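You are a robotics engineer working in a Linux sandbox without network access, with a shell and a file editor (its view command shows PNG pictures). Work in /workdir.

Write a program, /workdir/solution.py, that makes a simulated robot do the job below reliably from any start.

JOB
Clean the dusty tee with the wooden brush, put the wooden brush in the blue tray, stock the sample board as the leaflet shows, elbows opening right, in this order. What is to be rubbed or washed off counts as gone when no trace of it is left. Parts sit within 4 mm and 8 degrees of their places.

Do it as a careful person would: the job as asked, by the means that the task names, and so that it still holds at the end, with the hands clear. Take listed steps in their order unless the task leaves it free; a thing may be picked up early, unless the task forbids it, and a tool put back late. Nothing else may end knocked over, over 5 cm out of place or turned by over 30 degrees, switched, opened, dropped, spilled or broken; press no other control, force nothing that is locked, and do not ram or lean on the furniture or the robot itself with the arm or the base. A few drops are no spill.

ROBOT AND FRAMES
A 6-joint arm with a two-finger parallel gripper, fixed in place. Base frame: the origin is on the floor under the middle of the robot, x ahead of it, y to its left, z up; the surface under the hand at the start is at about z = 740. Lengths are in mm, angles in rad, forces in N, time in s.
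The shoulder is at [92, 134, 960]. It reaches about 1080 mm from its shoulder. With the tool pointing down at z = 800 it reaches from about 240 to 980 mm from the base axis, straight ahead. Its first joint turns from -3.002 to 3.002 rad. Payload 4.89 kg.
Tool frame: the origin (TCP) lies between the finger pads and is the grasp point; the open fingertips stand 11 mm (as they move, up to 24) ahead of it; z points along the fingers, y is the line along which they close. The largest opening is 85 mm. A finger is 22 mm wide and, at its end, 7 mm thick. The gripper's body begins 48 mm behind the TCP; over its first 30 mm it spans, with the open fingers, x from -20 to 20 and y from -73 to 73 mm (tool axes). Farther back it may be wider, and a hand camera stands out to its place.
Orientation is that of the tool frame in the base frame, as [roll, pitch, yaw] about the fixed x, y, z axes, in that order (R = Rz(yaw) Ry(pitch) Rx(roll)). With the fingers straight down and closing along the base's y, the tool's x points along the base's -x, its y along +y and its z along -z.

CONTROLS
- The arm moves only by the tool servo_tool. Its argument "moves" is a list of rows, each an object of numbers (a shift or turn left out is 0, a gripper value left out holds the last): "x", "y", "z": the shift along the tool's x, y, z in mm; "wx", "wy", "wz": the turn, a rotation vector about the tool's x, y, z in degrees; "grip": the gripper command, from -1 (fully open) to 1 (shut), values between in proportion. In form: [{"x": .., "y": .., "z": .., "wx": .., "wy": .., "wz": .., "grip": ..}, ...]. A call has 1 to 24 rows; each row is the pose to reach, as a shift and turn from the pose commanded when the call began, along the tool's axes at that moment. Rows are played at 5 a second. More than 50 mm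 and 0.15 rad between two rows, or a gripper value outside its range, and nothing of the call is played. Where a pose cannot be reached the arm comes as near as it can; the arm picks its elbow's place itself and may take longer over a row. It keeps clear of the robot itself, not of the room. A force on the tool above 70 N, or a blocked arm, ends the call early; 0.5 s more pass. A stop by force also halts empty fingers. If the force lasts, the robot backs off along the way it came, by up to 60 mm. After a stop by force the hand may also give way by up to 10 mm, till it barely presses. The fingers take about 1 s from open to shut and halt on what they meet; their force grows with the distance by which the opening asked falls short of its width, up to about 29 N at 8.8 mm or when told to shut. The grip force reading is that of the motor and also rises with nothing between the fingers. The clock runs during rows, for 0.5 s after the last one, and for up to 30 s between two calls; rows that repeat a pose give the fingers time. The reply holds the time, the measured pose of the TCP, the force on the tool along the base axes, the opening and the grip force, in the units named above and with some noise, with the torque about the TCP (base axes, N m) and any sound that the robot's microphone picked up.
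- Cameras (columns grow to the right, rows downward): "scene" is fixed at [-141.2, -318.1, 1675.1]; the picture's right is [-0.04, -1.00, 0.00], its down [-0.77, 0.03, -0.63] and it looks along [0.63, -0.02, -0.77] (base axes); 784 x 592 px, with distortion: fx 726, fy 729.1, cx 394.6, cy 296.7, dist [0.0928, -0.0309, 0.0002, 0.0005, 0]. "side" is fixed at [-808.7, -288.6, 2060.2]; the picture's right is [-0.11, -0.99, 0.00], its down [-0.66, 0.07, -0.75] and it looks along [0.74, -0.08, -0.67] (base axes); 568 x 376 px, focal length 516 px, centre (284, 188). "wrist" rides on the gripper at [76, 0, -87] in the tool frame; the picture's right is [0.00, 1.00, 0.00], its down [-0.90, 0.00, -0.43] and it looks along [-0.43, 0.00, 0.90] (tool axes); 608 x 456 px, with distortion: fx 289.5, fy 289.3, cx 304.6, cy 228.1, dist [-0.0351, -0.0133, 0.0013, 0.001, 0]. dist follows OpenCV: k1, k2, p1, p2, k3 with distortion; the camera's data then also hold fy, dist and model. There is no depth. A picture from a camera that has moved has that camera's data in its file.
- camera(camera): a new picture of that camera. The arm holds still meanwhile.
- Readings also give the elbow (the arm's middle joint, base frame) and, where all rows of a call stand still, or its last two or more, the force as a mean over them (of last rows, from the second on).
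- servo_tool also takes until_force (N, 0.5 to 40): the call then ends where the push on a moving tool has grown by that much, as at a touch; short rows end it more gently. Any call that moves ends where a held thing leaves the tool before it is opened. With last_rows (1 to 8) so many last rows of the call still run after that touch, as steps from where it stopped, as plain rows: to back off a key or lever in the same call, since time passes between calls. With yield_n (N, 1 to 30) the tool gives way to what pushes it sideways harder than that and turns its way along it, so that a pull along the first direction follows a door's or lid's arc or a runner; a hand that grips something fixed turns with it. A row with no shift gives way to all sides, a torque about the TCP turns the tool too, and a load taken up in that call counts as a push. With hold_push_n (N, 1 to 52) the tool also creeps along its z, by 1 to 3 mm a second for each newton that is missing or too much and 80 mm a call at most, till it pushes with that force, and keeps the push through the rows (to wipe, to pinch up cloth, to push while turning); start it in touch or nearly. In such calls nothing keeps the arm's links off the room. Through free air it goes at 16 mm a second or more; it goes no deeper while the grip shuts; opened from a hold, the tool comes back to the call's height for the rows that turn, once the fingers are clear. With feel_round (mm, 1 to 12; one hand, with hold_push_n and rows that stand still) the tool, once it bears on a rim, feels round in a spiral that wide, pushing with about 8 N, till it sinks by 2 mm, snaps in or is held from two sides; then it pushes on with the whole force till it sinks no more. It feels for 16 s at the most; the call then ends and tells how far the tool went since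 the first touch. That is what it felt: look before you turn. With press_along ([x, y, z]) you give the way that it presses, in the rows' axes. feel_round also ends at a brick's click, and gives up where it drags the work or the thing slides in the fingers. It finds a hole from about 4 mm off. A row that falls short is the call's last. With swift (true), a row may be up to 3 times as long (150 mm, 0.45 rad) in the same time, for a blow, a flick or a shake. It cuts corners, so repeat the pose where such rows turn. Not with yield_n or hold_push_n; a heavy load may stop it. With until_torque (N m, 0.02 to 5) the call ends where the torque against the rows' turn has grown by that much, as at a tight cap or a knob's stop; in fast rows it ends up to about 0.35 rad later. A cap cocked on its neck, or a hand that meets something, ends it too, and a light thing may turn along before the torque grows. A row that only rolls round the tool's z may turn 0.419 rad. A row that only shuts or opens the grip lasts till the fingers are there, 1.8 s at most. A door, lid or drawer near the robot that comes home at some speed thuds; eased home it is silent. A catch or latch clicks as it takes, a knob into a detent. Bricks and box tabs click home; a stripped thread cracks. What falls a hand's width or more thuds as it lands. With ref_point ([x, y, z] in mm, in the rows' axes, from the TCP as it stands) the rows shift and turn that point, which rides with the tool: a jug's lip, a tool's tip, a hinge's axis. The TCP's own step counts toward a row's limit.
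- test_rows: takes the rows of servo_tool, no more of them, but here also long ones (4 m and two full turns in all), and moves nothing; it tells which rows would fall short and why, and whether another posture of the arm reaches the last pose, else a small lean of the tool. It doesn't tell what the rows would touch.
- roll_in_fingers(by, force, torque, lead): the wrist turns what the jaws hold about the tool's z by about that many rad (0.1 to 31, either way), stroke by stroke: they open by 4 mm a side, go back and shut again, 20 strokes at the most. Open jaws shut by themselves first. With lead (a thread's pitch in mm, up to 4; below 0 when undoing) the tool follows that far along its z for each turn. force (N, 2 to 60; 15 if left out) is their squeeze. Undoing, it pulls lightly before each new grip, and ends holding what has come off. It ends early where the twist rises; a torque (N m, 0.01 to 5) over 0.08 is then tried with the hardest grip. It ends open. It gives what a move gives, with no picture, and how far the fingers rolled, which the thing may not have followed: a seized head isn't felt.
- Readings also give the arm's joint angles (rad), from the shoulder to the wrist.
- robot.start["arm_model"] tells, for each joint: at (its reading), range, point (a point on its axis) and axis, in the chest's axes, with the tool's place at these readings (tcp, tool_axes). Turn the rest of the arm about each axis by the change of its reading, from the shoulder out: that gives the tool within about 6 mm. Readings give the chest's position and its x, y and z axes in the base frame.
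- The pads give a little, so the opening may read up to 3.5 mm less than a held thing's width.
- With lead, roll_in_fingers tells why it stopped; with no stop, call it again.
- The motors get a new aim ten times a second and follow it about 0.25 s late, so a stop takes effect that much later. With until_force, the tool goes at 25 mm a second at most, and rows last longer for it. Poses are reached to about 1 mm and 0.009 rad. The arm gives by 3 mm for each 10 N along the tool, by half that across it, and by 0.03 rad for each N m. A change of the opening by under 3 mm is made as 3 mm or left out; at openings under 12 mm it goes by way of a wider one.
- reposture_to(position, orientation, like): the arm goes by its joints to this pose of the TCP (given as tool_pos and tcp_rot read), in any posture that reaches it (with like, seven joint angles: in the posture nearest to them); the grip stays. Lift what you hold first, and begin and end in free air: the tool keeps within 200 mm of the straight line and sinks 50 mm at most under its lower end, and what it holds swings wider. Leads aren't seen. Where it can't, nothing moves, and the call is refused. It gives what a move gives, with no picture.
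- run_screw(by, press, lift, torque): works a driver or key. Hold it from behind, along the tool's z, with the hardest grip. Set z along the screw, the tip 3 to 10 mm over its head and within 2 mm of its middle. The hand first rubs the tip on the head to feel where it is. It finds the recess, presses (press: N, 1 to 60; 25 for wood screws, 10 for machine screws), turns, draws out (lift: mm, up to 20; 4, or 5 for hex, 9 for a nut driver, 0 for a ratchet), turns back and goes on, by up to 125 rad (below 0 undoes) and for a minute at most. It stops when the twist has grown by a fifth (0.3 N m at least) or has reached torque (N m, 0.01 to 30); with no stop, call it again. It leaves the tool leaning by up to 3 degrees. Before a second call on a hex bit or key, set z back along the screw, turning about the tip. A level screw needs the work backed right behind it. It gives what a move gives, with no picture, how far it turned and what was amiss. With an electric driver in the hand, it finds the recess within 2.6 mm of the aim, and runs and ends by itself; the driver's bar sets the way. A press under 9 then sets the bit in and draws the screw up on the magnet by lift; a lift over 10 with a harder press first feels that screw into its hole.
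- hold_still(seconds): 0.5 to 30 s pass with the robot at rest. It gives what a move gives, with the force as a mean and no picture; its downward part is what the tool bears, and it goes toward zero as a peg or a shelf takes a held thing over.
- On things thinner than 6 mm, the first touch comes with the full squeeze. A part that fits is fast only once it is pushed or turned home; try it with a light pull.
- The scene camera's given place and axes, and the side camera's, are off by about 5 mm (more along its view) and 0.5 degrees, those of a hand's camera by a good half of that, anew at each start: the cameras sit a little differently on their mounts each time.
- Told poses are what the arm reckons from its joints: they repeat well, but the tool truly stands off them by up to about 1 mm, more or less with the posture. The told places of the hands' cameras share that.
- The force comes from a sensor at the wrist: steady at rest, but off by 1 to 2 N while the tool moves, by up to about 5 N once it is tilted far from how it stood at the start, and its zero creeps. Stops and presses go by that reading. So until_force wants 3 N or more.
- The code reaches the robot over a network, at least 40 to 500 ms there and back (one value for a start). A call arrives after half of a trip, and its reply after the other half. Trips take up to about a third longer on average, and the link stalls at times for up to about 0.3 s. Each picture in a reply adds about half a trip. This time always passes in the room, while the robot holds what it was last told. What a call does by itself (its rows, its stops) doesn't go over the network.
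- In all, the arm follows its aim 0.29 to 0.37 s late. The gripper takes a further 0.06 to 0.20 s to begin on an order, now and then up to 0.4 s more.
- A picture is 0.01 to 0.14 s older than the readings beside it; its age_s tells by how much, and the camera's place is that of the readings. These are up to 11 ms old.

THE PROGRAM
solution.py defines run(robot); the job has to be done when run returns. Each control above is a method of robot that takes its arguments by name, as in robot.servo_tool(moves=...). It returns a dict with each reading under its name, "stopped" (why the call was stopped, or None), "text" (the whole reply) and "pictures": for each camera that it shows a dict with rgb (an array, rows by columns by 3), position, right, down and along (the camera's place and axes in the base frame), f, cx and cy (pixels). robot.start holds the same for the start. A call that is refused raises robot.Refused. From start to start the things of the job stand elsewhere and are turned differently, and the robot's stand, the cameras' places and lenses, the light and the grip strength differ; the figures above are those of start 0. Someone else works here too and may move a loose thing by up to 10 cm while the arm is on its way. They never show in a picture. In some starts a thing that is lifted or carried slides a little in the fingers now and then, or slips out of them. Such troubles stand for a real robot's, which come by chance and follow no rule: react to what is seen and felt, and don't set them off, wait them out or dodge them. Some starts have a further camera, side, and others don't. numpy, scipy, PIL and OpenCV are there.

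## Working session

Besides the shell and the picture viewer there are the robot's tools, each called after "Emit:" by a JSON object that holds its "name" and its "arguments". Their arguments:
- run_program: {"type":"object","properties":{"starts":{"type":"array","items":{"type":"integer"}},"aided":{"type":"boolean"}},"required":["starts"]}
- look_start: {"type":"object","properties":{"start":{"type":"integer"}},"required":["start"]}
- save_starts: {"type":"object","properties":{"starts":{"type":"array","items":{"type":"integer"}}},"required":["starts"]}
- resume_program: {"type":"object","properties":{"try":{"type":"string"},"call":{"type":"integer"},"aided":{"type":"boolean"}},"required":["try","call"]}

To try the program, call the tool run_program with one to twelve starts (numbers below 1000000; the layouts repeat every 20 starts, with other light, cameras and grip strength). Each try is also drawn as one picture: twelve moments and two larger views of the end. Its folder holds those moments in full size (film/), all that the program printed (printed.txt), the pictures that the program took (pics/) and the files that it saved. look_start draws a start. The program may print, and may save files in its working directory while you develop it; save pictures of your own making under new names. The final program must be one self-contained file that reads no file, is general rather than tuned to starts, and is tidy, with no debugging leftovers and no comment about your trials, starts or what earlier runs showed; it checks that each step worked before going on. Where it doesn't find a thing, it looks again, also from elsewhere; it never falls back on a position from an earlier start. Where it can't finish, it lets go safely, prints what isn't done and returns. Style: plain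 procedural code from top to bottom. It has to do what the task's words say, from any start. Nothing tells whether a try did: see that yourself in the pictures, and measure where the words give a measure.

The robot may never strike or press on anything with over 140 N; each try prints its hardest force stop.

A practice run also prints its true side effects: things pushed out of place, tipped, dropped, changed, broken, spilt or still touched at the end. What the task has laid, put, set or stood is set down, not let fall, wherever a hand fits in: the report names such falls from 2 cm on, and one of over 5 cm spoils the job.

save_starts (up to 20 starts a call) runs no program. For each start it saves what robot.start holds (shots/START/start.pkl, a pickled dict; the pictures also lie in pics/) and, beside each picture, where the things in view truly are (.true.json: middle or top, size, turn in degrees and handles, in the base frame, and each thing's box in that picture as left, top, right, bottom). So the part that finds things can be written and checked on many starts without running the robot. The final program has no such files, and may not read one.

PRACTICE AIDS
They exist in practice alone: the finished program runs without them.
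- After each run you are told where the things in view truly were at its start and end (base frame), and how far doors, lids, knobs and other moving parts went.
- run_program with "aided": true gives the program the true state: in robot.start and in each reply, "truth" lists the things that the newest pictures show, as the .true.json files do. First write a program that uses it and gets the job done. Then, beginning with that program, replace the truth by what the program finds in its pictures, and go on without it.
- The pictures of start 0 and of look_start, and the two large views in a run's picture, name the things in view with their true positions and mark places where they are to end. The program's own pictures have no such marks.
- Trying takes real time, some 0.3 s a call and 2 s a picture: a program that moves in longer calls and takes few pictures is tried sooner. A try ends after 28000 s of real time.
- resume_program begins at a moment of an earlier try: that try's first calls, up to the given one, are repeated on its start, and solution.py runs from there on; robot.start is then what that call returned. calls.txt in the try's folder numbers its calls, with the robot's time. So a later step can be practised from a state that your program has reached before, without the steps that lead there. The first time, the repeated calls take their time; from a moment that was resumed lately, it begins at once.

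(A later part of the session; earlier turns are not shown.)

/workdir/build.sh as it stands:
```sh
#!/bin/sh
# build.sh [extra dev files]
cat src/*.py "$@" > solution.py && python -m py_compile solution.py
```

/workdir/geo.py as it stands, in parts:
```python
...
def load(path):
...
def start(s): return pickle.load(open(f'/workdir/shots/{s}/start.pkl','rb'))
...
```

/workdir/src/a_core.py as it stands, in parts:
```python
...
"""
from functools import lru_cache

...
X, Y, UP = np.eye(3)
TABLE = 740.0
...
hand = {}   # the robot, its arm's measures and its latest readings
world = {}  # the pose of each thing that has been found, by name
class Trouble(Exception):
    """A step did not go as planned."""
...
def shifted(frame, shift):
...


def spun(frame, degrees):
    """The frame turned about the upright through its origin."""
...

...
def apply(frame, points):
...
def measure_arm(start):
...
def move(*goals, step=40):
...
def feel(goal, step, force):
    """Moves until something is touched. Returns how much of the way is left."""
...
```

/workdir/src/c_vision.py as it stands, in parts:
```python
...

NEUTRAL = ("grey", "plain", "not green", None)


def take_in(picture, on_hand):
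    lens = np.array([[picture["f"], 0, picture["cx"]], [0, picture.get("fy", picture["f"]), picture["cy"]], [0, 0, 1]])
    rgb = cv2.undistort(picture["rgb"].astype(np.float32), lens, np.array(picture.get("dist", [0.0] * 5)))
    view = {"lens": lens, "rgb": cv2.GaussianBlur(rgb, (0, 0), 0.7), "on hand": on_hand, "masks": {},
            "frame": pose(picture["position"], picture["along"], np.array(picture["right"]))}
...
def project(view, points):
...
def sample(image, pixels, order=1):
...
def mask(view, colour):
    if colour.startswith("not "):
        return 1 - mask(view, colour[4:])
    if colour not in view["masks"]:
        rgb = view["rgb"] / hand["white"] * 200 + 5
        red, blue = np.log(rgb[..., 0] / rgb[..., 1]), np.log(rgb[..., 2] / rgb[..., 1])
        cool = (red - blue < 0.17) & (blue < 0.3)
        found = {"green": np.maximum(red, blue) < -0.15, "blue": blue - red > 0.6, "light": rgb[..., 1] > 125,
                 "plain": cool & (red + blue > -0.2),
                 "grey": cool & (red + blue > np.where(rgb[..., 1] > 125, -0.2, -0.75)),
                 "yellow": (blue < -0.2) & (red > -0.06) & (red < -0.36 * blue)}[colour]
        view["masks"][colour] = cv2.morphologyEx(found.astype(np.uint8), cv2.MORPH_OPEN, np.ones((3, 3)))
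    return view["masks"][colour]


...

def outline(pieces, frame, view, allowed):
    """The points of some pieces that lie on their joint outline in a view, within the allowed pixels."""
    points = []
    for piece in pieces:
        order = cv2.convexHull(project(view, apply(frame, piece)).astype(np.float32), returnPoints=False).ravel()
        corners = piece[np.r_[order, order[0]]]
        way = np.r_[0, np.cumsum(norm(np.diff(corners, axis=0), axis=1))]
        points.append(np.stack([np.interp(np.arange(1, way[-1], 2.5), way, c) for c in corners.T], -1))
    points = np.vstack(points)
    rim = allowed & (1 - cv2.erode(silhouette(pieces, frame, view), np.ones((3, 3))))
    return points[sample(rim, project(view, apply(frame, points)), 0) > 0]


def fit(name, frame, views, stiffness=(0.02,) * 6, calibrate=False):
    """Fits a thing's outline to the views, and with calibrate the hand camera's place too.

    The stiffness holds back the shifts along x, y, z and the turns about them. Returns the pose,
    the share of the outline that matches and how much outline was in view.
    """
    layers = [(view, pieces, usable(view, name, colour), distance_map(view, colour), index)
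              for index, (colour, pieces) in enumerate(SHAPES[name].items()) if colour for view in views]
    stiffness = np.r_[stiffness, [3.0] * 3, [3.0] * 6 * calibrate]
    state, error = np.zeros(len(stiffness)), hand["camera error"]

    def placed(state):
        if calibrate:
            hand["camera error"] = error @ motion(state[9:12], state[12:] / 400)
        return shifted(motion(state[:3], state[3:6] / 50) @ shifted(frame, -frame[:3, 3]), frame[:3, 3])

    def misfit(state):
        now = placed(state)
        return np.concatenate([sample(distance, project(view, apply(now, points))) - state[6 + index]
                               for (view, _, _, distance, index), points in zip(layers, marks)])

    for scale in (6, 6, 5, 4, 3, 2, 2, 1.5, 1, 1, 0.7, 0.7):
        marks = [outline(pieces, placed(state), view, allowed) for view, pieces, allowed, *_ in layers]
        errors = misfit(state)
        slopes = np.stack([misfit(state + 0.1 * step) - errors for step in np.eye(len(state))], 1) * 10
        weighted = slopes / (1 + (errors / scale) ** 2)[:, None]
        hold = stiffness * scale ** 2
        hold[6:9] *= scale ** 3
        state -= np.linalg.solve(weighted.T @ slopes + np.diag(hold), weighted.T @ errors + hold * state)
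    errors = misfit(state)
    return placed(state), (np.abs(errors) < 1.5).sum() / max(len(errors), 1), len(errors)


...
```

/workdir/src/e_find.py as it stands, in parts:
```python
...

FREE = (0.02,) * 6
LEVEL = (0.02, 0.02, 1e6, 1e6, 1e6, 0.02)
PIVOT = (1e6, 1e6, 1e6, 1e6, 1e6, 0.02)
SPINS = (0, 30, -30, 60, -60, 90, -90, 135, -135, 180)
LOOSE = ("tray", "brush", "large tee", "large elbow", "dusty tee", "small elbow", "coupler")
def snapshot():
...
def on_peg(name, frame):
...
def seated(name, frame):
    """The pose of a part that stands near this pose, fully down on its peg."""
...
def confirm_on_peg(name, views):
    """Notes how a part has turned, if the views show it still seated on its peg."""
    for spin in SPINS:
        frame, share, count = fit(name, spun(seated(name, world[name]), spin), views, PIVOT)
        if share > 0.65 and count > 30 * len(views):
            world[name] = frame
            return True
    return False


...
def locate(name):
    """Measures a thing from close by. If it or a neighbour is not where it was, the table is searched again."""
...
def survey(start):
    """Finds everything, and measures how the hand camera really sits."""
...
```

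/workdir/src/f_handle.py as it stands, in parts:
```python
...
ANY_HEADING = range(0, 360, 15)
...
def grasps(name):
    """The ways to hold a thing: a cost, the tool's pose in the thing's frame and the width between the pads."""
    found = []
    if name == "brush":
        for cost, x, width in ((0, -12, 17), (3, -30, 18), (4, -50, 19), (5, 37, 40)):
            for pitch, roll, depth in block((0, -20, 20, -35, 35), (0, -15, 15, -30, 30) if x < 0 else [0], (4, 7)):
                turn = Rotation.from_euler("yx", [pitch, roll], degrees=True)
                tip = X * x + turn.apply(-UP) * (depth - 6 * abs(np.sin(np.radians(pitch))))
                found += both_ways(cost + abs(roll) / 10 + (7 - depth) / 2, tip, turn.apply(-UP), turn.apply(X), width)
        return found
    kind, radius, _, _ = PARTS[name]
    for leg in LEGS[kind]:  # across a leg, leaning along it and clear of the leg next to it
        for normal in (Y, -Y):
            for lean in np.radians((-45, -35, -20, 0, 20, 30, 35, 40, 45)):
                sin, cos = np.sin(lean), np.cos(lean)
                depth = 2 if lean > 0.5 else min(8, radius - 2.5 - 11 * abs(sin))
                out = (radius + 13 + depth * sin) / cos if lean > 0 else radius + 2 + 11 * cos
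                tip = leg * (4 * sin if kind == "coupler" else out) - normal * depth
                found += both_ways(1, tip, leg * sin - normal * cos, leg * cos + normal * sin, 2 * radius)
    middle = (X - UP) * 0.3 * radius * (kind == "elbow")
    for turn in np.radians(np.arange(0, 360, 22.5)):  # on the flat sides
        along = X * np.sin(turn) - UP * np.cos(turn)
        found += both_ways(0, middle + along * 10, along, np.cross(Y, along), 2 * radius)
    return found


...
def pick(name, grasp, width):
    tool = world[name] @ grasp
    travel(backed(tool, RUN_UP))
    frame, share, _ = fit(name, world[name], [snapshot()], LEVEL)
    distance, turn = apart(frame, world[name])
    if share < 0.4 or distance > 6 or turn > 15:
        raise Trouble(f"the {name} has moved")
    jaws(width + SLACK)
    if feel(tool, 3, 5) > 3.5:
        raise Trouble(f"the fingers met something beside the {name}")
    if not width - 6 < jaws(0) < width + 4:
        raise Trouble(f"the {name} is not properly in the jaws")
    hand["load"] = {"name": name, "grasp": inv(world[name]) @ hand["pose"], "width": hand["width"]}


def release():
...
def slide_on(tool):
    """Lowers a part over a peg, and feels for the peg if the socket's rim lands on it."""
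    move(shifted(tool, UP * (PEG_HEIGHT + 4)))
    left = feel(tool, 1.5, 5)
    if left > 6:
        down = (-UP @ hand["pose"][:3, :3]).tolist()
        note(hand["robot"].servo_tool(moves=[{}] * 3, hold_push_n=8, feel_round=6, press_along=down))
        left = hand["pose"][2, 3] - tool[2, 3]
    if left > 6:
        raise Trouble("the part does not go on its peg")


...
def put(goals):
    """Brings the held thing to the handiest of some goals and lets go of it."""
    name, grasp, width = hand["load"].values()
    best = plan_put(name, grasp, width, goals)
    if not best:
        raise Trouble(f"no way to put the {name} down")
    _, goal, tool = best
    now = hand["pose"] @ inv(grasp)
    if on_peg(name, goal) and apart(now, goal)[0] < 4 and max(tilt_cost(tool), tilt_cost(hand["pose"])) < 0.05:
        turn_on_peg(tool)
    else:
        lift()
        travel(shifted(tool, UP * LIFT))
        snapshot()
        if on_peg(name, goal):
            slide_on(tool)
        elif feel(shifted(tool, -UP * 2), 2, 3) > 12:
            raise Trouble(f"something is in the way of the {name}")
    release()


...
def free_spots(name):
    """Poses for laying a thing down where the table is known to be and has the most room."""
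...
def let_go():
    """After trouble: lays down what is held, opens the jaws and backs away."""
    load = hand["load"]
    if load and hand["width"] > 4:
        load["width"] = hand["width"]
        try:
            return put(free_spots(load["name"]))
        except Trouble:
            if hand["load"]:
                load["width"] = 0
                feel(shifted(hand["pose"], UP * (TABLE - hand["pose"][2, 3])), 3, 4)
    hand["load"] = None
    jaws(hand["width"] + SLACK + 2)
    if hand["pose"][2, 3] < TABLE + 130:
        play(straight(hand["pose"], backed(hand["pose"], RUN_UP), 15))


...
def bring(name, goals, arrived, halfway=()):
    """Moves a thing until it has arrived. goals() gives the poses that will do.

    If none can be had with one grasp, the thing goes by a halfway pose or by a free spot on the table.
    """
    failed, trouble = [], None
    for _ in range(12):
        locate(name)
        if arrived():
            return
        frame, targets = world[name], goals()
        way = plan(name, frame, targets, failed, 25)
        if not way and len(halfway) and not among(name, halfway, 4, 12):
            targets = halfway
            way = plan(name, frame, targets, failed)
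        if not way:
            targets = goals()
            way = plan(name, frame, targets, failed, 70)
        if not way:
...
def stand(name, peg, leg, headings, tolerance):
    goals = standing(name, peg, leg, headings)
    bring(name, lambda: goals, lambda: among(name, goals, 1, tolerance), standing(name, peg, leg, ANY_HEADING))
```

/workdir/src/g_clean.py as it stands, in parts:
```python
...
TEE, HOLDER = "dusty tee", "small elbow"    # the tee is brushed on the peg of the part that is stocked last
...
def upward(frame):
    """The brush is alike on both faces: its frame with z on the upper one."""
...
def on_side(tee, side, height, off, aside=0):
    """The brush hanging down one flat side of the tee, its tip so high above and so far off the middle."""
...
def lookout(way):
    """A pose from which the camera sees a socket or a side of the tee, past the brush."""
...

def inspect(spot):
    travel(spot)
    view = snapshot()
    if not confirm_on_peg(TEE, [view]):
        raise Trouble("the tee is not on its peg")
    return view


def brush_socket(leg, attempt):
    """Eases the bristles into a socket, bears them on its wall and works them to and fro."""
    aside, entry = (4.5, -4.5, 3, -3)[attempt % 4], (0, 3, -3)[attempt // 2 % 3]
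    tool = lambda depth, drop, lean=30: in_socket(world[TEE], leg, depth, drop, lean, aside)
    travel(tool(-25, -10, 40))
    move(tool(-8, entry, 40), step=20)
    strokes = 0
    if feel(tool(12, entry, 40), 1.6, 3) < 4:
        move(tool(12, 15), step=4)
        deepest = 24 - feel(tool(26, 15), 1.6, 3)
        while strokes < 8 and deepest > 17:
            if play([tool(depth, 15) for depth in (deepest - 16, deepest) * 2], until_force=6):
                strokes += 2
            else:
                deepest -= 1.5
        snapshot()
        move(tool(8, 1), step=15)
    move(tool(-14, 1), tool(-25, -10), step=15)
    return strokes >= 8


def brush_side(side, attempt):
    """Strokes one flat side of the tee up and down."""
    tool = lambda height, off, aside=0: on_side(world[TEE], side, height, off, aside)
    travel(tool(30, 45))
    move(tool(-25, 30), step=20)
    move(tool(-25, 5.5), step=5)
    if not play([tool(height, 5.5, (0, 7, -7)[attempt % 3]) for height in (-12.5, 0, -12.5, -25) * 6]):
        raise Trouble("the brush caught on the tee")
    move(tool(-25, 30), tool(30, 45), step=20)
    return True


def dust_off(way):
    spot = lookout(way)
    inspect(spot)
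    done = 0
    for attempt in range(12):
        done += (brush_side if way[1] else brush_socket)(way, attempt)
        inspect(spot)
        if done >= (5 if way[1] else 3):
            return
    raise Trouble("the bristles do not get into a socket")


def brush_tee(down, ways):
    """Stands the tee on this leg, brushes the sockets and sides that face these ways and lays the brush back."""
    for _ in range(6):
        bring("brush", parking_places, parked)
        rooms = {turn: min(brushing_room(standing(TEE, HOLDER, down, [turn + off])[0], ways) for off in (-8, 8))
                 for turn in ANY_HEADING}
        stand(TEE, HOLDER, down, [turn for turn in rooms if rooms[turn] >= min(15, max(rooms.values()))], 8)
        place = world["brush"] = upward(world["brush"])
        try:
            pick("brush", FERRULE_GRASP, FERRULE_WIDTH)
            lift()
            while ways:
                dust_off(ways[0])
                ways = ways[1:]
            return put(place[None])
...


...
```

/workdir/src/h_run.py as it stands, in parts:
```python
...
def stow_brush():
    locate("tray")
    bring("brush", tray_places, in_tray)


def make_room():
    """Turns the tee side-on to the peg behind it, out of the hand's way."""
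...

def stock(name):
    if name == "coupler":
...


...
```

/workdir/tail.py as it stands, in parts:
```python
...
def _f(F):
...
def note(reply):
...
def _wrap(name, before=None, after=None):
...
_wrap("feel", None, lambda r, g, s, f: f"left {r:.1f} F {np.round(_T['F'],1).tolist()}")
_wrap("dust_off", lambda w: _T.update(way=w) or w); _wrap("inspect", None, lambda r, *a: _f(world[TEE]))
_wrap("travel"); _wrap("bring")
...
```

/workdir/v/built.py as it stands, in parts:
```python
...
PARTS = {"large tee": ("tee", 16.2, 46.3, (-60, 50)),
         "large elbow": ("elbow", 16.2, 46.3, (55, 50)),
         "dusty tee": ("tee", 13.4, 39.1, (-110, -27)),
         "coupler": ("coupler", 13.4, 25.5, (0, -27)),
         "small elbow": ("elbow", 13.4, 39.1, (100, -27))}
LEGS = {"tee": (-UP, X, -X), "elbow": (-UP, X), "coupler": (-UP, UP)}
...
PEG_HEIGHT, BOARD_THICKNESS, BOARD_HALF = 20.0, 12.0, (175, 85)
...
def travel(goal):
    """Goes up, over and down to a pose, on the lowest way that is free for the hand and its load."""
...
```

View /workdir/start0/pics/000_scene.png

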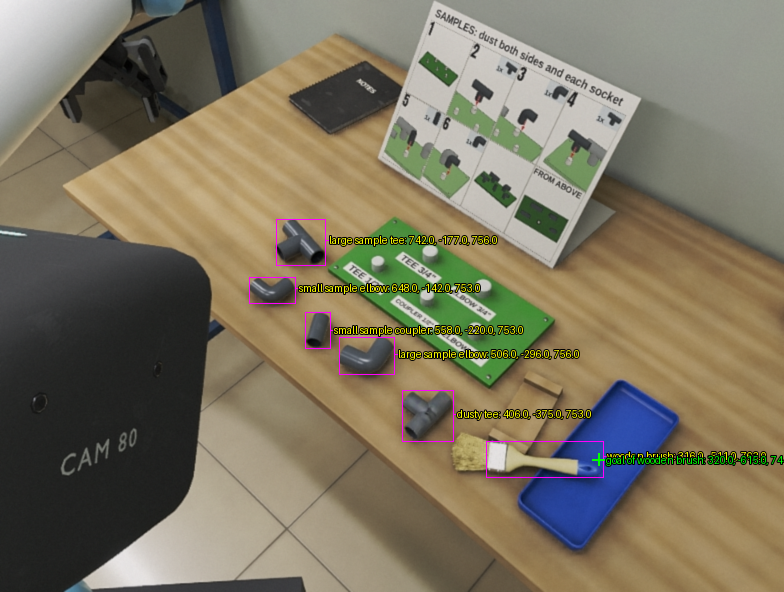

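```bash
cd /workdir && cat t8.py; cat plantest.py; cat t1.py; nproc
```

```text
from dev import *
import dev
g=dev.__dict__
om=mask; TH=[-.75]; CUT=[0]
def m2(view,colour):
    if colour!='grey': return om(view,colour)
    k=('g',TH[0])
    if k not in view['masks']:
        rgb=view['rgb']/hand['white']*200+5; red,blue=np.log(rgb[...,0]/rgb[...,1]),np.log(rgb[...,2]/rgb[...,1])
        f=(red-blue<.17)&(blue<.3)&(red+blue>TH[0]); view['masks'][k]=cv2.morphologyEx(f.astype(np.uint8),cv2.MORPH_OPEN,np.ones((3,3)))
    return view['masks'][k]
g['mask']=m2; oo=outline
def o2(p,F,v,a):
    P=oo(p,F,v,a); return P[apply(F,P)[:,2]>752+CUT[0]]
g['outline']=o2
cases=[]
for s in range(4,14):
    run=f'044_start{s}'
    for i in tagged(run,'inspect')[:10:2]:
        v=replay(run,i); cases.append(('insp',TEE,[v],dict(world),dict(hand)))
for s,I in ((0,(91,98,105)),(1,(131,138,145)),(2,(114,121,128)),(3,(131,138,145))):
  for n,idx in zip(('large elbow',TEE,'coupler'),I):
    vs=run_views(f'041_start{s}',[idx,idx+1,idx+2]); world.clear(); world.update(pickle.load(open(f'runs/041_start{s}/world.pkl','rb')))
    world.pop('coupler',0)
    for m in ('large tee','large elbow',TEE,n): world[m]=standing(m,m,-UP,[0])[0]
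    cases.append((n,n,vs,dict(world),dict(hand)))
exec(src[src.index('def fit('):src.index('def search(')].replace('< 1.5).sum','< TOL[0]).sum'),g); TOL=g['TOL']=[1.5]; fit=g['fit']
for th,cut,tol,dz in ((-.5,22,1.5,0),(-.5,22,2.5,0),(-.4,22,2.5,0),(-.6,22,2.5,0),(-.5,0,2.5,0),(-.5,28,2.5,0),(-.5,22,2.5,-10),(-.5,22,2.5,-20)):
    TH[0]=th; CUT[0]=cut+dz; R={}; TOL[0]=tol
    for tag,n,vs,w,h in cases:
        world.clear(); world.update(w); hand.update(h); F,sh,c=fit(n,shifted(world[n],UP*dz),vs,PIVOT); R.setdefault(tag,[]).append((sh,c/len(vs),apart(F,world[n])[1]))
    print(th,cut,tol,dz,' | '.join(f"{t[:7]} {np.min(r,0)[0]:.2f} {np.median(r,0)[0]:.2f} {np.max(r,0)[0]:.2f} n{np.min(r,0)[1]:.0f}"+(f" {np.array(r)[:,2].round(1)}" if t=='large elbow' else '') for t,r in R.items()))
from dev import *
import pickle
W=pickle.load(open('v/worlds.pkl','rb'))
# kinematic stand-in for the robot: checks that every planning step finds a way
def fake_play(poses,**k): hand['pose']=poses[-1]; hand['rows']=hand.get('rows',0)+len(poses); return True
def fake_jaws(w):
    hand['width']=hand.get('want',27) if w==0 else min(w,85); return hand['width']
play=fake_play
import dev; g=dev.__dict__
g['play']=fake_play; g['jaws']=fake_jaws; g['snapshot']=lambda:None; g['fit']=lambda n,f,*a:(f,1,999)
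def loc(name):
    look_closely(name)
    if name in PARTS:
        for foot in map(peg_foot,PARTS):
            if norm((world[name][:3,3]-foot)[:2])<4: world[name][:3,3]=foot+UP*PARTS[name][2]; return
    if name=='brush' and world[name][2,3]>774: world[name][2,3]=778
g['locate']=loc; g['confirm_on_peg']=lambda *a:True
op=pick
def npick(name,grasp,width):
    hand['want']=width; t=world[name]@grasp; LOG.append(f"{name[:7]}:{angle(t[:3,2],-UP):.0f}a{awkwardness(name,t,width,world[name]):.0f}"); op(name,grasp,width)
g['pick']=npick
orl=release
def nrel():
    l=hand['load']; LOG[-1]+=f">{angle(hand['pose'][:3,2],-UP):.0f}a{awkwardness(l['name'],shifted(hand['pose'],UP*2),l['width'],hand['pose']@inv(l['grasp'])):.0f}"; orl(); LOG[-1]+=('' if world[l['name']][2,3]>770 or l['name']=='brush' else 'STAGE')
g['release']=nrel
olg=let_go
def nlg():
    import traceback; LOG.append('!!'+traceback.format_exc()[-700:]); olg()
g['let_go']=nlg
for s in map(int,sys.argv[1:]) if sys.argv[1:] else range(20):
    st=start(s); hand.update(load=None,rows=0); note(st); measure_arm(st); hand['eye']=np.array([76.,0,-87]); LOG=[]; t=time.time()
    world.clear(); world.update(W[s][0]); hand['table']=np.array([f[:3,3] for f in world.values()])
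    try:
        clean_tee(); stow_brush(); make_room()
        for n in PARTS: stock(n)
    except Trouble as e: LOG.append('TROUBLE '+str(e))
    print(s,' '.join(LOG),hand['rows'],f'{time.time()-t:.0f}s')
from dev import *
import pickle
out={}
for s in map(int,sys.argv[1:]) if sys.argv[1:] else range(20):
    world.clear(); hand.update({'camera error':np.eye(4),'white':np.full(3,200.),'load':None}); T=truth_of(s); t=time.time()
    F=search('board',start_views(s),400*X,1000,6)[0]
    vs=views_of(s,range(10)); G=search('board',vs[2:4],F[:3,3],300,4)[0]
    world['board']=fit('board',G,vs[:6],LEVEL)[0]; balance_colours(vs[:6]); find_leaflet(vs[:6])
    world['board']=fit('board',world['board'],vs,LEVEL,True)[0]; balance_colours(vs); take_stock(vs,LOOSE)
    G=world['leaflet']; tl=T['sample board leaflet']; d=(np.array(tl['centre'])-G[:3,3])@pose(0*UP,UP,G[:3,0])[:3,:3]; line=f"{s} leaf {d[:2].round()} {(heading(G[:3,0])-tl['yaw']+180)%360-180:.0f}|"
    line+=f"tray {norm(world['tray'][:2,3]-T['blue tray']['centre'][:2]):.1f}|"
    tb=T['wooden brush']; G=world.get('brush',np.eye(4)); line+=f"brush {norm(G[:3,3]-tb['centre']):.0f} {angle(G[:3,2],UP):.0f}/{tb['tilt']}|"
    for name in PARTS:
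        G=world.get(name,np.eye(4)); line+=f" {norm(bbox_centre(name,G)-true_part(name,T)[0]):.1f}{'' if abs(G[2,1])>.9999 else '*'}"
    print(line,hand['white'].round(),round(time.time()-t)); out[s]=(dict(world),hand['camera error'],hand['white'])
pickle.dump(out,open(f'v/worlds_{min(out)}.pkl','wb'))
2
```

```bash
cd /workdir && cp -r src src_bak044 && python - <<'E'
import re
def sub(f,a,b,n=1):
    s=open(f).read(); assert s.count(a)>=1,(f,a); open(f,'w').write(s.replace(a,b) if n==0 else s.replace(a,b,n))
c='src/c_vision.py'
sub(c,'-0.2, -0.75))','-0.2, -0.5))')
sub(c,'''NEUTRAL = ("grey", "plain", "not green", None)
''','''NEUTRAL = ("grey", "plain", "not green", None)

# How strongly a fit is kept from shifting along x, y, z and from turning about them.
FREE = (0.02,) * 6
LEVEL = (0.02, 0.02, 1e6, 1e6, 1e6, 0.02)
PIVOT = (1e6, 1e6, 1e6, 1e6, 1e6, 0.02)
''')
sub(c,'def outline(pieces, frame, view, allowed):','def outline(pieces, frame, view, allowed, lowest=0):')
sub(c,'''    return points[sample(rim, project(view, apply(frame, points)), 0) > 0]''','''    placed = apply(frame, points)
    return points[(sample(rim, project(view, placed), 0) > 0) & (placed[:, 2] > lowest)]''')
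sub(c,'stiffness=(0.02,) * 6, calibrate','stiffness=FREE, calibrate')
sub(c,'''    The stiffness holds back the shifts along x, y, z and the turns about them. Returns the pose,
    the share of the outline that matches and how much outline was in view.
    """
''','''    Returns the pose, the share of the outline that matches and how much outline was in view.
    A part that pivots on a peg mirrors the green board, so its foot is left out and its edge may be less exact.
    """
    lowest, tolerance = (TABLE + BOARD_THICKNESS + 24, 2.5) if stiffness == PIVOT else (0, 1.5)
''')
sub(c,'outline(pieces, placed(state), view, allowed) for','outline(pieces, placed(state), view, allowed, lowest) for')
sub(c,'(np.abs(errors) < 1.5)','(np.abs(errors) < tolerance)')
e='src/e_find.py'
sub(e,'''FREE = (0.02,) * 6
LEVEL = (0.02, 0.02, 1e6, 1e6, 1e6, 0.02)
PIVOT = (1e6, 1e6, 1e6, 1e6, 1e6, 0.02)
''','')
sub(e,'''    for spin in SPINS:
        frame, share, count = fit(name, spun(seated(name, world[name]), spin), views, PIVOT)
        if share > 0.65 and count > 30 * len(views):
            world[name] = frame
            return True
    return False
''','''    best, best_share = None, 0.55 if len(views) == 1 else 0.68
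    for spin in SPINS:
        frame, share, count = fit(name, spun(seated(name, world[name]), spin), views, PIVOT)
        if share > best_share + 0.03 * (best is not None) and count > 45:
            best, best_share = frame, share
        if best_share > 0.85:
            break
    if best is not None:
        world[name] = best
    return best is not None
''')
f='src/f_handle.py'
sub(f,'((0, -12, 17), (3, -30, 18), (4, -50, 19), (5, 37, 40))','((0, -35, 18.5), (2, -55, 19.5), (6, -22, 16), (3, 37, 40))')
sub(f,'''    hand["load"] = {"name": name, "grasp": inv(world[name]) @ hand["pose"], "width": hand["width"]}
''','''    hand["load"] = {"name": name, "grasp": inv(world[name]) @ hand["pose"], "width": hand["width"]}
    hand["taken from"] = world[name]
''')
sub(f,'''    move(shifted(tool, UP * (PEG_HEIGHT + 4)))
    left = feel(tool, 1.5, 5)
    if left > 6:
''','''    left = feel(shifted(tool, -UP * 2), 1.5, 5)
    if left > 12:
''')
sub(f,'''    if left > 6:
        raise Trouble("the part does not go on its peg")''','''    if left > 12:
        raise Trouble("the part does not go on its peg")''')
sub(f,'''        snapshot()
        if on_peg(name, goal):
            slide_on(tool)
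        elif feel(shifted(tool, -UP * 2), 2, 3) > 12:
''','''        if on_peg(name, goal):
            slide_on(tool)
        elif feel(shifted(tool, -UP * 2), 2, 3) > 6 and feel(shifted(tool, -UP * 2), 1.5, 5) > 14:
''')
sub(f,'''        try:
            return put(free_spots(load["name"]))
        except Trouble:
            if hand["load"]:
                load["width"] = 0
                feel(shifted(hand["pose"], UP * (TABLE - hand["pose"][2, 3])), 3, 4)
''','''        for goals in (hand["taken from"][None], free_spots(load["name"])):
            with suppress(Trouble):
                if hand["load"] and hand["width"] > 4:
                    return put(goals)
        if hand["load"] and hand["width"] > 4:
            load["width"] = 0
            feel(shifted(hand["pose"], UP * (TABLE - hand["pose"][2, 3])), 3, 4)
''')
sub('src/a_core.py','from functools import','from contextlib import suppress\nfrom functools import')
g='src/g_clean.py'
sub(g,'''        snapshot()
''','')
E
cat > /tmp/p.py <<'E'
s=open('src/g_clean.py').read()
a=s.index('def inspect(spot):'); b=s.index('def brush_socket')
s=s[:a]+'''def inspect(way, spot):
    """Checks that the tee is on its peg. Returns how light a socket's wall or a side is, against the board."""
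    travel(spot)
    view = snapshot()
    if not confirm_on_peg(TEE, [view]):
        raise Trouble("the tee is not on its peg")
    _, radius, arm, _ = PARTS[TEE]
    if way[1]:
        points = [leg * out + way * radius for leg in LEGS["tee"] for out in range(16, 36)]
    else:
        below = -UP @ world[TEE][:3, :3]
        points = [way * out + Rotation.from_rotvec(way * turn).apply(below) * 0.79 * radius
                  for out in arm - np.arange(2, 10) for turn in np.linspace(-0.9, 0.9, 20)]
    shade = np.median(sample(view["rgb"][..., 0], project(view, apply(world[TEE], np.array(points)))))
    return shade / np.median(view["rgb"][..., 1][mask(view, "green") > 0])


'''+s[b:]
s=s.replace('''def brush_side(side, attempt):
    """Strokes one flat side of the tee up and down."""
    tool = lambda height, off, aside=0: on_side(world[TEE], side, height, off, aside)''','''def brush_side(side, attempt):
    """Strokes one flat side of the tee up and down. The bristles keep it facing the way it was stood."""
    tool = lambda height, off, aside=0: on_side(hand["stood"], side, height, off, aside)''')
a=s.index('def dust_off'); b=s.index('def brush_tee')
s=s[:a]+'''def dust_off(way):
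    """Brushes a socket or a side for a set number of rounds, and twice as long unless it has turned darker."""
    brush, enough = (brush_side, 4) if way[1] else (brush_socket, 3)
    spot = lookout(way)
    dusty, rounds = inspect(way, spot), 0
    for attempt in range(14):
        rounds += brush(way, attempt)
        darker = inspect(way, spot) < 0.88 * dusty
        if rounds >= (enough if darker else 2 * enough):
            return
    raise Trouble("the bristles do not get into a socket")


'''+s[b:]
s=s.replace('''        place = world["brush"] = upward(world["brush"])
''','''        hand["stood"] = world[TEE]
        place = world["brush"] = upward(world["brush"])
''')
open('src/g_clean.py','w').write(s)
s=open('src/h_run.py').read()
a=s.index('def stock(name)')
s=s[:a]+'''def stock(name, tolerance):
    """Stands a part on its own peg. Returns whether it had to be moved."""
    return stand(name, name, -UP, *((ANY_HEADING, 12) if name == "coupler" else ([0], tolerance)))


def stock_board():
    make_room()
    for name in PARTS:
        stock(name, 3.5)


def check_all():
    """Looks everything over, and puts right what has been disturbed, until nothing is left to do."""
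    for _ in range(4):
        if not any([stow_brush()] + [stock(name, 5.5) for name in PARTS]):
            return
    raise Trouble("things do not stay in their places")


def run(robot):
    hand.update({"robot": robot, "load": None, "white": np.full(3, 200.0), "camera error": np.eye(4)})
    note(robot.start)
    measure_arm(robot.start)
    hand["eye"] = apply(inv(hand["pose"]), np.array([robot.start["pictures"]["wrist"]["position"]]))[0]
    to_do = [("cleaning the tee", clean_tee), ("putting the brush in the tray", stow_brush),
             ("stocking the board", stock_board), ("the last check", check_all)]
    try:
        survey(robot.start)
        while to_do:
            to_do[0][1]()
            to_do.pop(0)
        print("Done: the tee is brushed, the brush is in the tray and the board is stocked.")
    except (Trouble, robot.Refused) as error:
        print(f"Not done: {', '.join(step for step, _ in to_do)} ({error}).")
        with suppress(Trouble, robot.Refused):
            let_go()
    with suppress(Trouble, robot.Refused):
        move(shifted(hand["pose"], UP * max(0, TABLE + 250 - hand["pose"][2, 3])))
'''
s=s.replace('''    bring("brush", tray_places, in_tray)''','''    return bring("brush", tray_places, in_tray)''')
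open('src/h_run.py','w').write(s)
s=open('src/f_handle.py').read()
s=s.replace('''    for _ in range(12):
        locate(name)
        if arrived():
            return
''','''    for attempt in range(12):
        locate(name)
        if arrived():
            return attempt > 0
''').replace('''"""Moves a thing until it has arrived. goals() gives the poses that will do.

''','''"""Moves a thing until it has arrived, and returns whether it had to. goals() gives the poses that will do.

''').replace('''    bring(name, lambda: goals''','''    return bring(name, lambda: goals''')
open('src/f_handle.py','w').write(s)
s=open('tail.py').read()
s=s.replace('''_wrap("inspect", None, lambda r, *a: _f(world[TEE]))''','''_wrap("inspect", None, lambda r, *a: f"shade {r:.3f} "+_f(world[TEE]))''')
open('tail.py','w').write(s)
E
python /tmp/p.py && sed -i "s/g\['confirm_on_peg'\]=lambda \*a:True/g['inspect']=lambda w,s:(travel(s),1)[1]/; s/clean_tee(); stow_brush(); make_room()/clean_tee(); stow_brush(); stock_board()/; /for n in PARTS: stock(n)/d" plantest.py && (python plantest.py 0 1 2 3 4 5 6 7 8 9 > /tmp/a.txt & python plantest.py 10 11 12 13 14 15 16 17 18 19 > /tmp/b.txt; wait; cat /tmp/a.txt /tmp/b.txt | cut -c1-420)
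```

```text
0 brush:16a0>0a0 dusty t:45a0>45a0 brush:45a0>45a0 dusty t:45a0>45a0 brush:45a0>45a0 brush:20a1>20a0 dusty t:0a0>0a0 large t:40a0>50a0 large e:40a0>50a0 large e:0a0>0a0 dusty t:0a0>0a0 coupler:45a0>45a0 small e:35a0>55a0 4185 10s
1 brush:2a0>0a0 dusty t:45a0>45a0 brush:45a0>45a0 dusty t:45a0>45a0 brush:45a0>45a0 brush:0a0>0a0 dusty t:0a0>0a0 large t:36a0>50a0 large e:45a0>45a2 large e:0a0>0a0 dusty t:0a0>0a0 coupler:40a0>50a0 small e:35a0>55a0 4274 9s
2 brush:12a0>0a0 dusty t:45a0>45a0 brush:45a0>45a0 dusty t:45a0>45a0 brush:45a0>45a0 brush:20a0>20a0 dusty t:0a0>0a0 large t:40a0>50a0 large e:30a0>60a0 large e:0a0>0a0 dusty t:0a0>0a0 coupler:45a0>45a0 small e:35a0>55a0 4312 10s
3 brush:10a0>0a0 dusty t:35a0>55a0 brush:45a0>45a0 dusty t:45a0>45a0 brush:45a0>45a0 brush:20a1>20a0 dusty t:0a0>0a0 large t:45a0>45a0 large e:27a0>55a0 large e:0a0>0a0 dusty t:0a0>0a0 coupler:45a0>45a0 small e:35a0>55a0 4139 10s
4 brush:17a0>20a0 dusty t:45a0>45a0 brush:45a0>45a0 dusty t:45a0>45a0 brush:45a0>45a0 brush:20a0>20a0 dusty t:0a0>0a0 large t:45a0>45a0 large e:40a0>50a0 large e:0a0>0a0 dusty t:0a0>0a0 coupler:35a0>55a0 small e:35a0>55a0 4279 9s
5 brush:38a3>35a9 dusty t:45a0>45a0 brush:45a0>45a0 dusty t:45a0>45a0 brush:45a0>45a0 brush:20a0>20a0 dusty t:0a0>0a0 large t:40a0>50a0 large e:35a0>55a0 large e:0a0>0a0 dusty t:0a0>0a0 coupler:35a0>55a0 small e:35a0>55a0 4307 10s
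6 brush:5a0>15a0 dusty t:45a0>45a0 brush:45a0>45a0 dusty t:45a0>45a0 brush:45a0>45a0 brush:20a0>20a0 dusty t:0a0>0a0 large t:45a0>45a4 large e:45a0>45a2 large e:0a0>0a0 dusty t:0a0>0a0 coupler:45a0>45a0 small e:35a0>55a0 4189 10s
7 brush:6a0>0a0 dusty t:45a0>45a0 brush:45a0>45a0 dusty t:45a0>45a0 brush:45a0>45a0 brush:20a0>20a0 dusty t:0a0>0a0 large t:0a0>0a0STAGE large t:45a0>45a0 large e:40a0>50a0 large e:0a0>0a0 dusty t:0a0>0a0 coupler:40a0>50a0 small e:35a0>55a0 4300 27s
8 brush:6a0>0a0 dusty t:45a0>45a0 brush:45a0>45a0 dusty t:45a0>45a0 brush:45a0>45a0 brush:20a0>20a0 dusty t:0a0>0a0 large t:30a0>60a0 large t:0a0>0a0 large e:40a0>50a0 large e:0a0>0a0 dusty t:0a0>0a0 coupler:40a0>50a0 small e:35a0>55a0 4401 11s
9 brush:8a0>0a0 dusty t:45a0>45a0 brush:45a0>45a0 dusty t:45a0>45a0 brush:45a0>45a0 brush:0a0>0a0 dusty t:0a0>0a0 large t:40a0>50a0 large e:45a0>45a2 large e:0a0>0a0 dusty t:0a0>0a0 coupler:45a0>45a0 small e:35a0>55a0 4318 9s
10 brush:8a0>20a0 dusty t:45a0>45a0 brush:45a0>45a0 dusty t:45a0>45a0 brush:45a0>45a0 brush:20a0>20a0 dusty t:0a0>0a0 large t:30a0>60a0 large t:0a0>0a0 large e:30a0>60a0 large e:0a0>0a0 dusty t:0a0>0a0 coupler:45a0>45a0 small e:35a0>55a0 4359 10s
11 brush:12a0>0a0 dusty t:45a0>45a0 brush:45a0>45a0 dusty t:45a0>45a0 brush:45a0>45a0 brush:0a0>0a0 dusty t:0a0>0a0 large t:20a0>20a0STAGE large t:40a0>50a0 large e:45a0>45a2 large e:0a0>0a0 dusty t:0a0>0a0 coupler:40a0>50a0 small e:35a0>55a0 4365 26s
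12 brush:1a0>0a0 dusty t:45a0>45a0 brush:45a0>45a0 dusty t:45a0>45a0 brush:45a0>45a0 brush:0a0>0a0 dusty t:0a0>0a0 large t:40a0>50a0 large e:45a0>45a2 large e:0a0>0a0 dusty t:0a0>0a0 coupler:40a0>50a0 small e:35a0>55a0 4237 9s
13 brush:16a14>36a0 dusty t:45a0>45a0 brush:45a0>45a0 dusty t:45a0>45a0 brush:45a0>45a0 brush:20a0>20a0 dusty t:0a0>0a0 large t:45a0>45a5 large e:45a0>45a2 large e:0a0>0a0 dusty t:0a0>0a0 coupler:40a0>50a0 small e:35a0>55a0 4378 11s
14 brush:29a2>30a0 dusty t:45a0>45a0 brush:45a0>45a0 dusty t:45a0>45a0 brush:45a0>45a0 brush:20a0>20a0 dusty t:0a0>0a0 large t:45a0>45a0 large e:30a0>60a0 large e:0a0>0a0 dusty t:0a0>0a0 coupler:35a0>55a0 small e:30a0>60a0 small e:0a0>0a0 4451 12s
15 brush:3a0>0a0 dusty t:20a0>70a0 brush:45a0>45a0 dusty t:45a0>45a0 brush:45a0>45a0 brush:20a0>20a0 dusty t:0a0>0a0 large t:30a0>60a0 large t:0a0>0a0 large e:40a0>50a1 large e:0a0>0a0 dusty t:0a0>0a0 coupler:45a0>45a0 small e:35a0>55a0 4438 12s
16 brush:17a0>20a0 dusty t:45a0>45a0 brush:45a0>45a0 dusty t:45a0>45a0 brush:45a0>45a0 brush:20a0>20a0 dusty t:0a0>0a0 large t:40a0>50a0 large e:35a0>55a0 large e:0a0>0a0 dusty t:0a0>0a0 coupler:35a0>55a0 small e:30a0>60a0 small e:0a0>0a0 4434 11s
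17 brush:24a0>20a0 dusty t:45a0>45a0 brush:45a0>45a0 dusty t:45a0>45a0 brush:45a0>45a0 brush:20a0>20a0 dusty t:0a0>0a0 large t:0a0>0a0STAGE large t:40a0>50a0 large e:35a0>55a0 large e:0a0>0a0 dusty t:0a0>0a0 coupler:45a0>45a0 small e:30a0>60a0 small e:0a0>0a0 4348 27s
18 brush:2a0>0a0 dusty t:45a0>45a0 brush:45a0>45a0 dusty t:45a0>45a0 brush:45a0>45a0 brush:20a0>20a0 dusty t:0a0>0a0 large t:0a0>0a0STAGE large t:40a0>50a0 large e:40a0>50a0 large e:0a0>0a0 dusty t:0a0>0a0 coupler:40a0>50a0 small e:35a0>55a0 4316 26s
19 brush:7a0>0a0 dusty t:35a0>55a0 brush:45a0>45a0 dusty t:45a0>45a0 brush:45a0>45a0 brush:20a1>20a0 dusty t:0a0>0a0 large t:0a0>0a0STAGE large t:40a0>50a0 large e:40a0>50a0 large e:0a0>0a0 dusty t:0a0>0a0 coupler:35a0>55a0 small e:35a0>55a0 4246 26s
```

```bash
cd /workdir && ./build.sh tail.py
```

```text
(no output)
```

Emit:
{"name": "run_program", "arguments": {"starts": [0,7,11,12], "aided": true}}

```text
start 0: the program ran to its end; ended at 1315 s after 585 calls; force stops 0; side effects: none; picture: runs/045_start0/film.png
truly, at the start (base frame, mm): wooden brush middle [316.0, -511.0, 763.0], turned 75.0 degrees; dusty tee middle [406.0, -375.0, 753.0], turned -44.0 degrees; sample tray top [320.0, -615.0, 744.0], turned -135.0 degrees; large sample tee middle [742.0, -177.0, 756.0], turned 33.0 degrees; large sample elbow middle [506.0, -296.0, 756.0], turned -30.0 degrees; small sample coupler middle [558.0, -220.0, 753.0], turned -12.0 degrees; small sample elbow middle [648.0, -142.0, 753.0], turned -45.0 degrees
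truly, at the end (base frame, mm): wooden brush middle [328.0, -624.0, 750.0], turned 136.0 degrees; dusty tee middle [686.0, -320.0, 779.0], turned 45.0 degrees; sample tray top [320.0, -615.0, 744.0], turned -135.0 degrees; large sample tee middle [705.0, -408.0, 783.0], turned 45.0 degrees; large sample elbow middle [613.0, -501.0, 783.0], turned 38.0 degrees; small sample coupler middle [609.0, -397.0, 777.0], turned -71.0 degrees; small sample elbow middle [529.0, -477.0, 779.0], turned 37.0 degrees; brush rest middle [395.0, -525.0, 750.0], turned -35.0 degrees; blue tray middle [320.0, -615.0, 750.0], turned -135.0 degrees; sample board leaflet middle [896.0, -541.0, 873.0], turned -136.0 degrees
Done: the tee is brushed, the brush is in the tray and the board is stocked.
end t 1315 calls 585 pics 144 real 626

start 7: the program ran to its end; ended at 1417 s after 653 calls; force stops 0; side effects: none; picture: runs/045_start7/film.png
truly, at the start (base frame, mm): wooden brush middle [553.0, -609.0, 755.0], turned -138.0 degrees; dusty tee middle [413.0, -347.0, 753.0], turned -51.0 degrees; sample tray top [387.0, -743.0, 744.0], turned -147.0 degrees; large sample tee middle [790.0, -187.0, 756.0], turned 71.0 degrees; large sample elbow middle [523.0, -288.0, 756.0], turned -170.0 degrees; small sample coupler middle [584.0, -231.0, 753.0], turned -40.0 degrees; small sample elbow middle [640.0, -145.0, 753.0], turned 49.0 degrees; brush rest middle [440.0, -564.0, 750.0], turned -30.0 degrees
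truly, at the end (base frame, mm): wooden brush middle [393.0, -754.0, 750.0], turned -57.0 degrees; dusty tee middle [687.0, -318.0, 779.0], turned -135.0 degrees; sample tray top [387.0, -743.0, 744.0], turned -147.0 degrees; large sample tee middle [706.0, -409.0, 783.0], turned 45.0 degrees; large sample elbow middle [613.0, -500.0, 783.0], turned -135.0 degrees; small sample coupler middle [609.0, -396.0, 777.0], turned 135.0 degrees; small sample elbow middle [529.0, -477.0, 779.0], turned 39.0 degrees; brush rest middle [440.0, -564.0, 750.0], turned -30.0 degrees; blue tray middle [387.0, -743.0, 750.0], turned -147.0 degrees; sample board leaflet middle [866.0, -594.0, 873.0], turned -144.0 degrees
TROUBLE 888 put something is in the way of the brush
TROUBLE 896 put something is in the way of the brush
TROUBLE 896 put no way to put the brush down
Done: the tee is brushed, the brush is in the tray and the board is stocked.
end t 1417 calls 653 pics 157 real 686

start 11: the program ran to its end; ended at 1350 s after 617 calls; force stops 0; side effects: none; picture: runs/045_start11/film.png
truly, at the start (base frame, mm): wooden brush middle [616.0, -628.0, 754.0], turned 80.0 degrees; dusty tee middle [473.0, -444.0, 753.0], turned -20.0 degrees; sample tray top [470.0, -746.0, 744.0], turned -124.0 degrees; large sample tee middle [1007.0, -192.0, 756.0], turned -165.0 degrees; large sample elbow middle [593.0, -321.0, 756.0], turned -104.0 degrees; small sample coupler middle [668.0, -263.0, 753.0], turned -28.0 degrees; small sample elbow middle [760.0, -145.0, 753.0], turned 69.0 degrees
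truly, at the end (base frame, mm): wooden brush middle [480.0, -752.0, 750.0], turned -33.0 degrees; dusty tee middle [793.0, -354.0, 779.0], turned -135.0 degrees; sample tray top [470.0, -746.0, 744.0], turned -124.0 degrees; large sample tee middle [813.0, -444.0, 783.0], turned 45.0 degrees; large sample elbow middle [719.0, -536.0, 783.0], turned 38.0 degrees; small sample coupler middle [715.0, -432.0, 777.0], turned -88.0 degrees; small sample elbow middle [634.0, -512.0, 779.0], turned 38.0 degrees; brush rest middle [515.0, -602.0, 750.0], turned -43.0 degrees; blue tray middle [470.0, -746.0, 750.0], turned -124.0 degrees; sample board leaflet middle [966.0, -664.0, 873.0], turned -135.0 degrees
Done: the tee is brushed, the brush is in the tray and the board is stocked.
end t 1350 calls 617 pics 148 real 671

start 12: the program ran to its end; ended at 1678 s after 837 calls; force stops 0; side effects: none; picture: runs/045_start12/film.png
truly, at the start (base frame, mm): wooden brush middle [341.0, -561.0, 765.0], turned 95.0 degrees; dusty tee middle [446.0, -419.0, 753.0], turned -131.0 degrees; sample tray top [406.0, -737.0, 744.0], turned -127.0 degrees; large sample tee middle [912.0, -294.0, 756.0], turned -82.0 degrees; large sample elbow middle [548.0, -337.0, 756.0], turned -9.0 degrees; small sample coupler middle [597.0, -265.0, 753.0], turned -59.0 degrees; small sample elbow middle [786.0, -215.0, 753.0], turned -122.0 degrees
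truly, at the end (base frame, mm): wooden brush middle [413.0, -750.0, 750.0], turned 142.0 degrees; dusty tee middle [722.0, -355.0, 779.0], turned -135.0 degrees; sample tray top [403.0, -741.0, 744.0], turned -129.0 degrees; large sample tee middle [741.0, -444.0, 783.0], turned 45.0 degrees; large sample elbow middle [649.0, -537.0, 783.0], turned -135.0 degrees; small sample coupler middle [644.0, -431.0, 777.0], turned 61.0 degrees; small sample elbow middle [564.0, -512.0, 779.0], turned 38.0 degrees; brush rest middle [396.0, -551.0, 750.0], turned -30.0 degrees; sample board leaflet middle [877.0, -634.0, 873.0], turned -128.0 degrees; blue tray middle [403.0, -741.0, 750.0], turned -129.0 degrees
TROUBLE 68 travel the brush slipped
TROUBLE 126 travel the brush slipped
TROUBLE 782 feel the brush slipped
TROUBLE 833 put the brush slipped
TROUBLE 860 put the brush slipped
Done: the tee is brushed, the brush is in the tray and the board is stocked.
end t 1678 calls 837 pics 206 real 824
```

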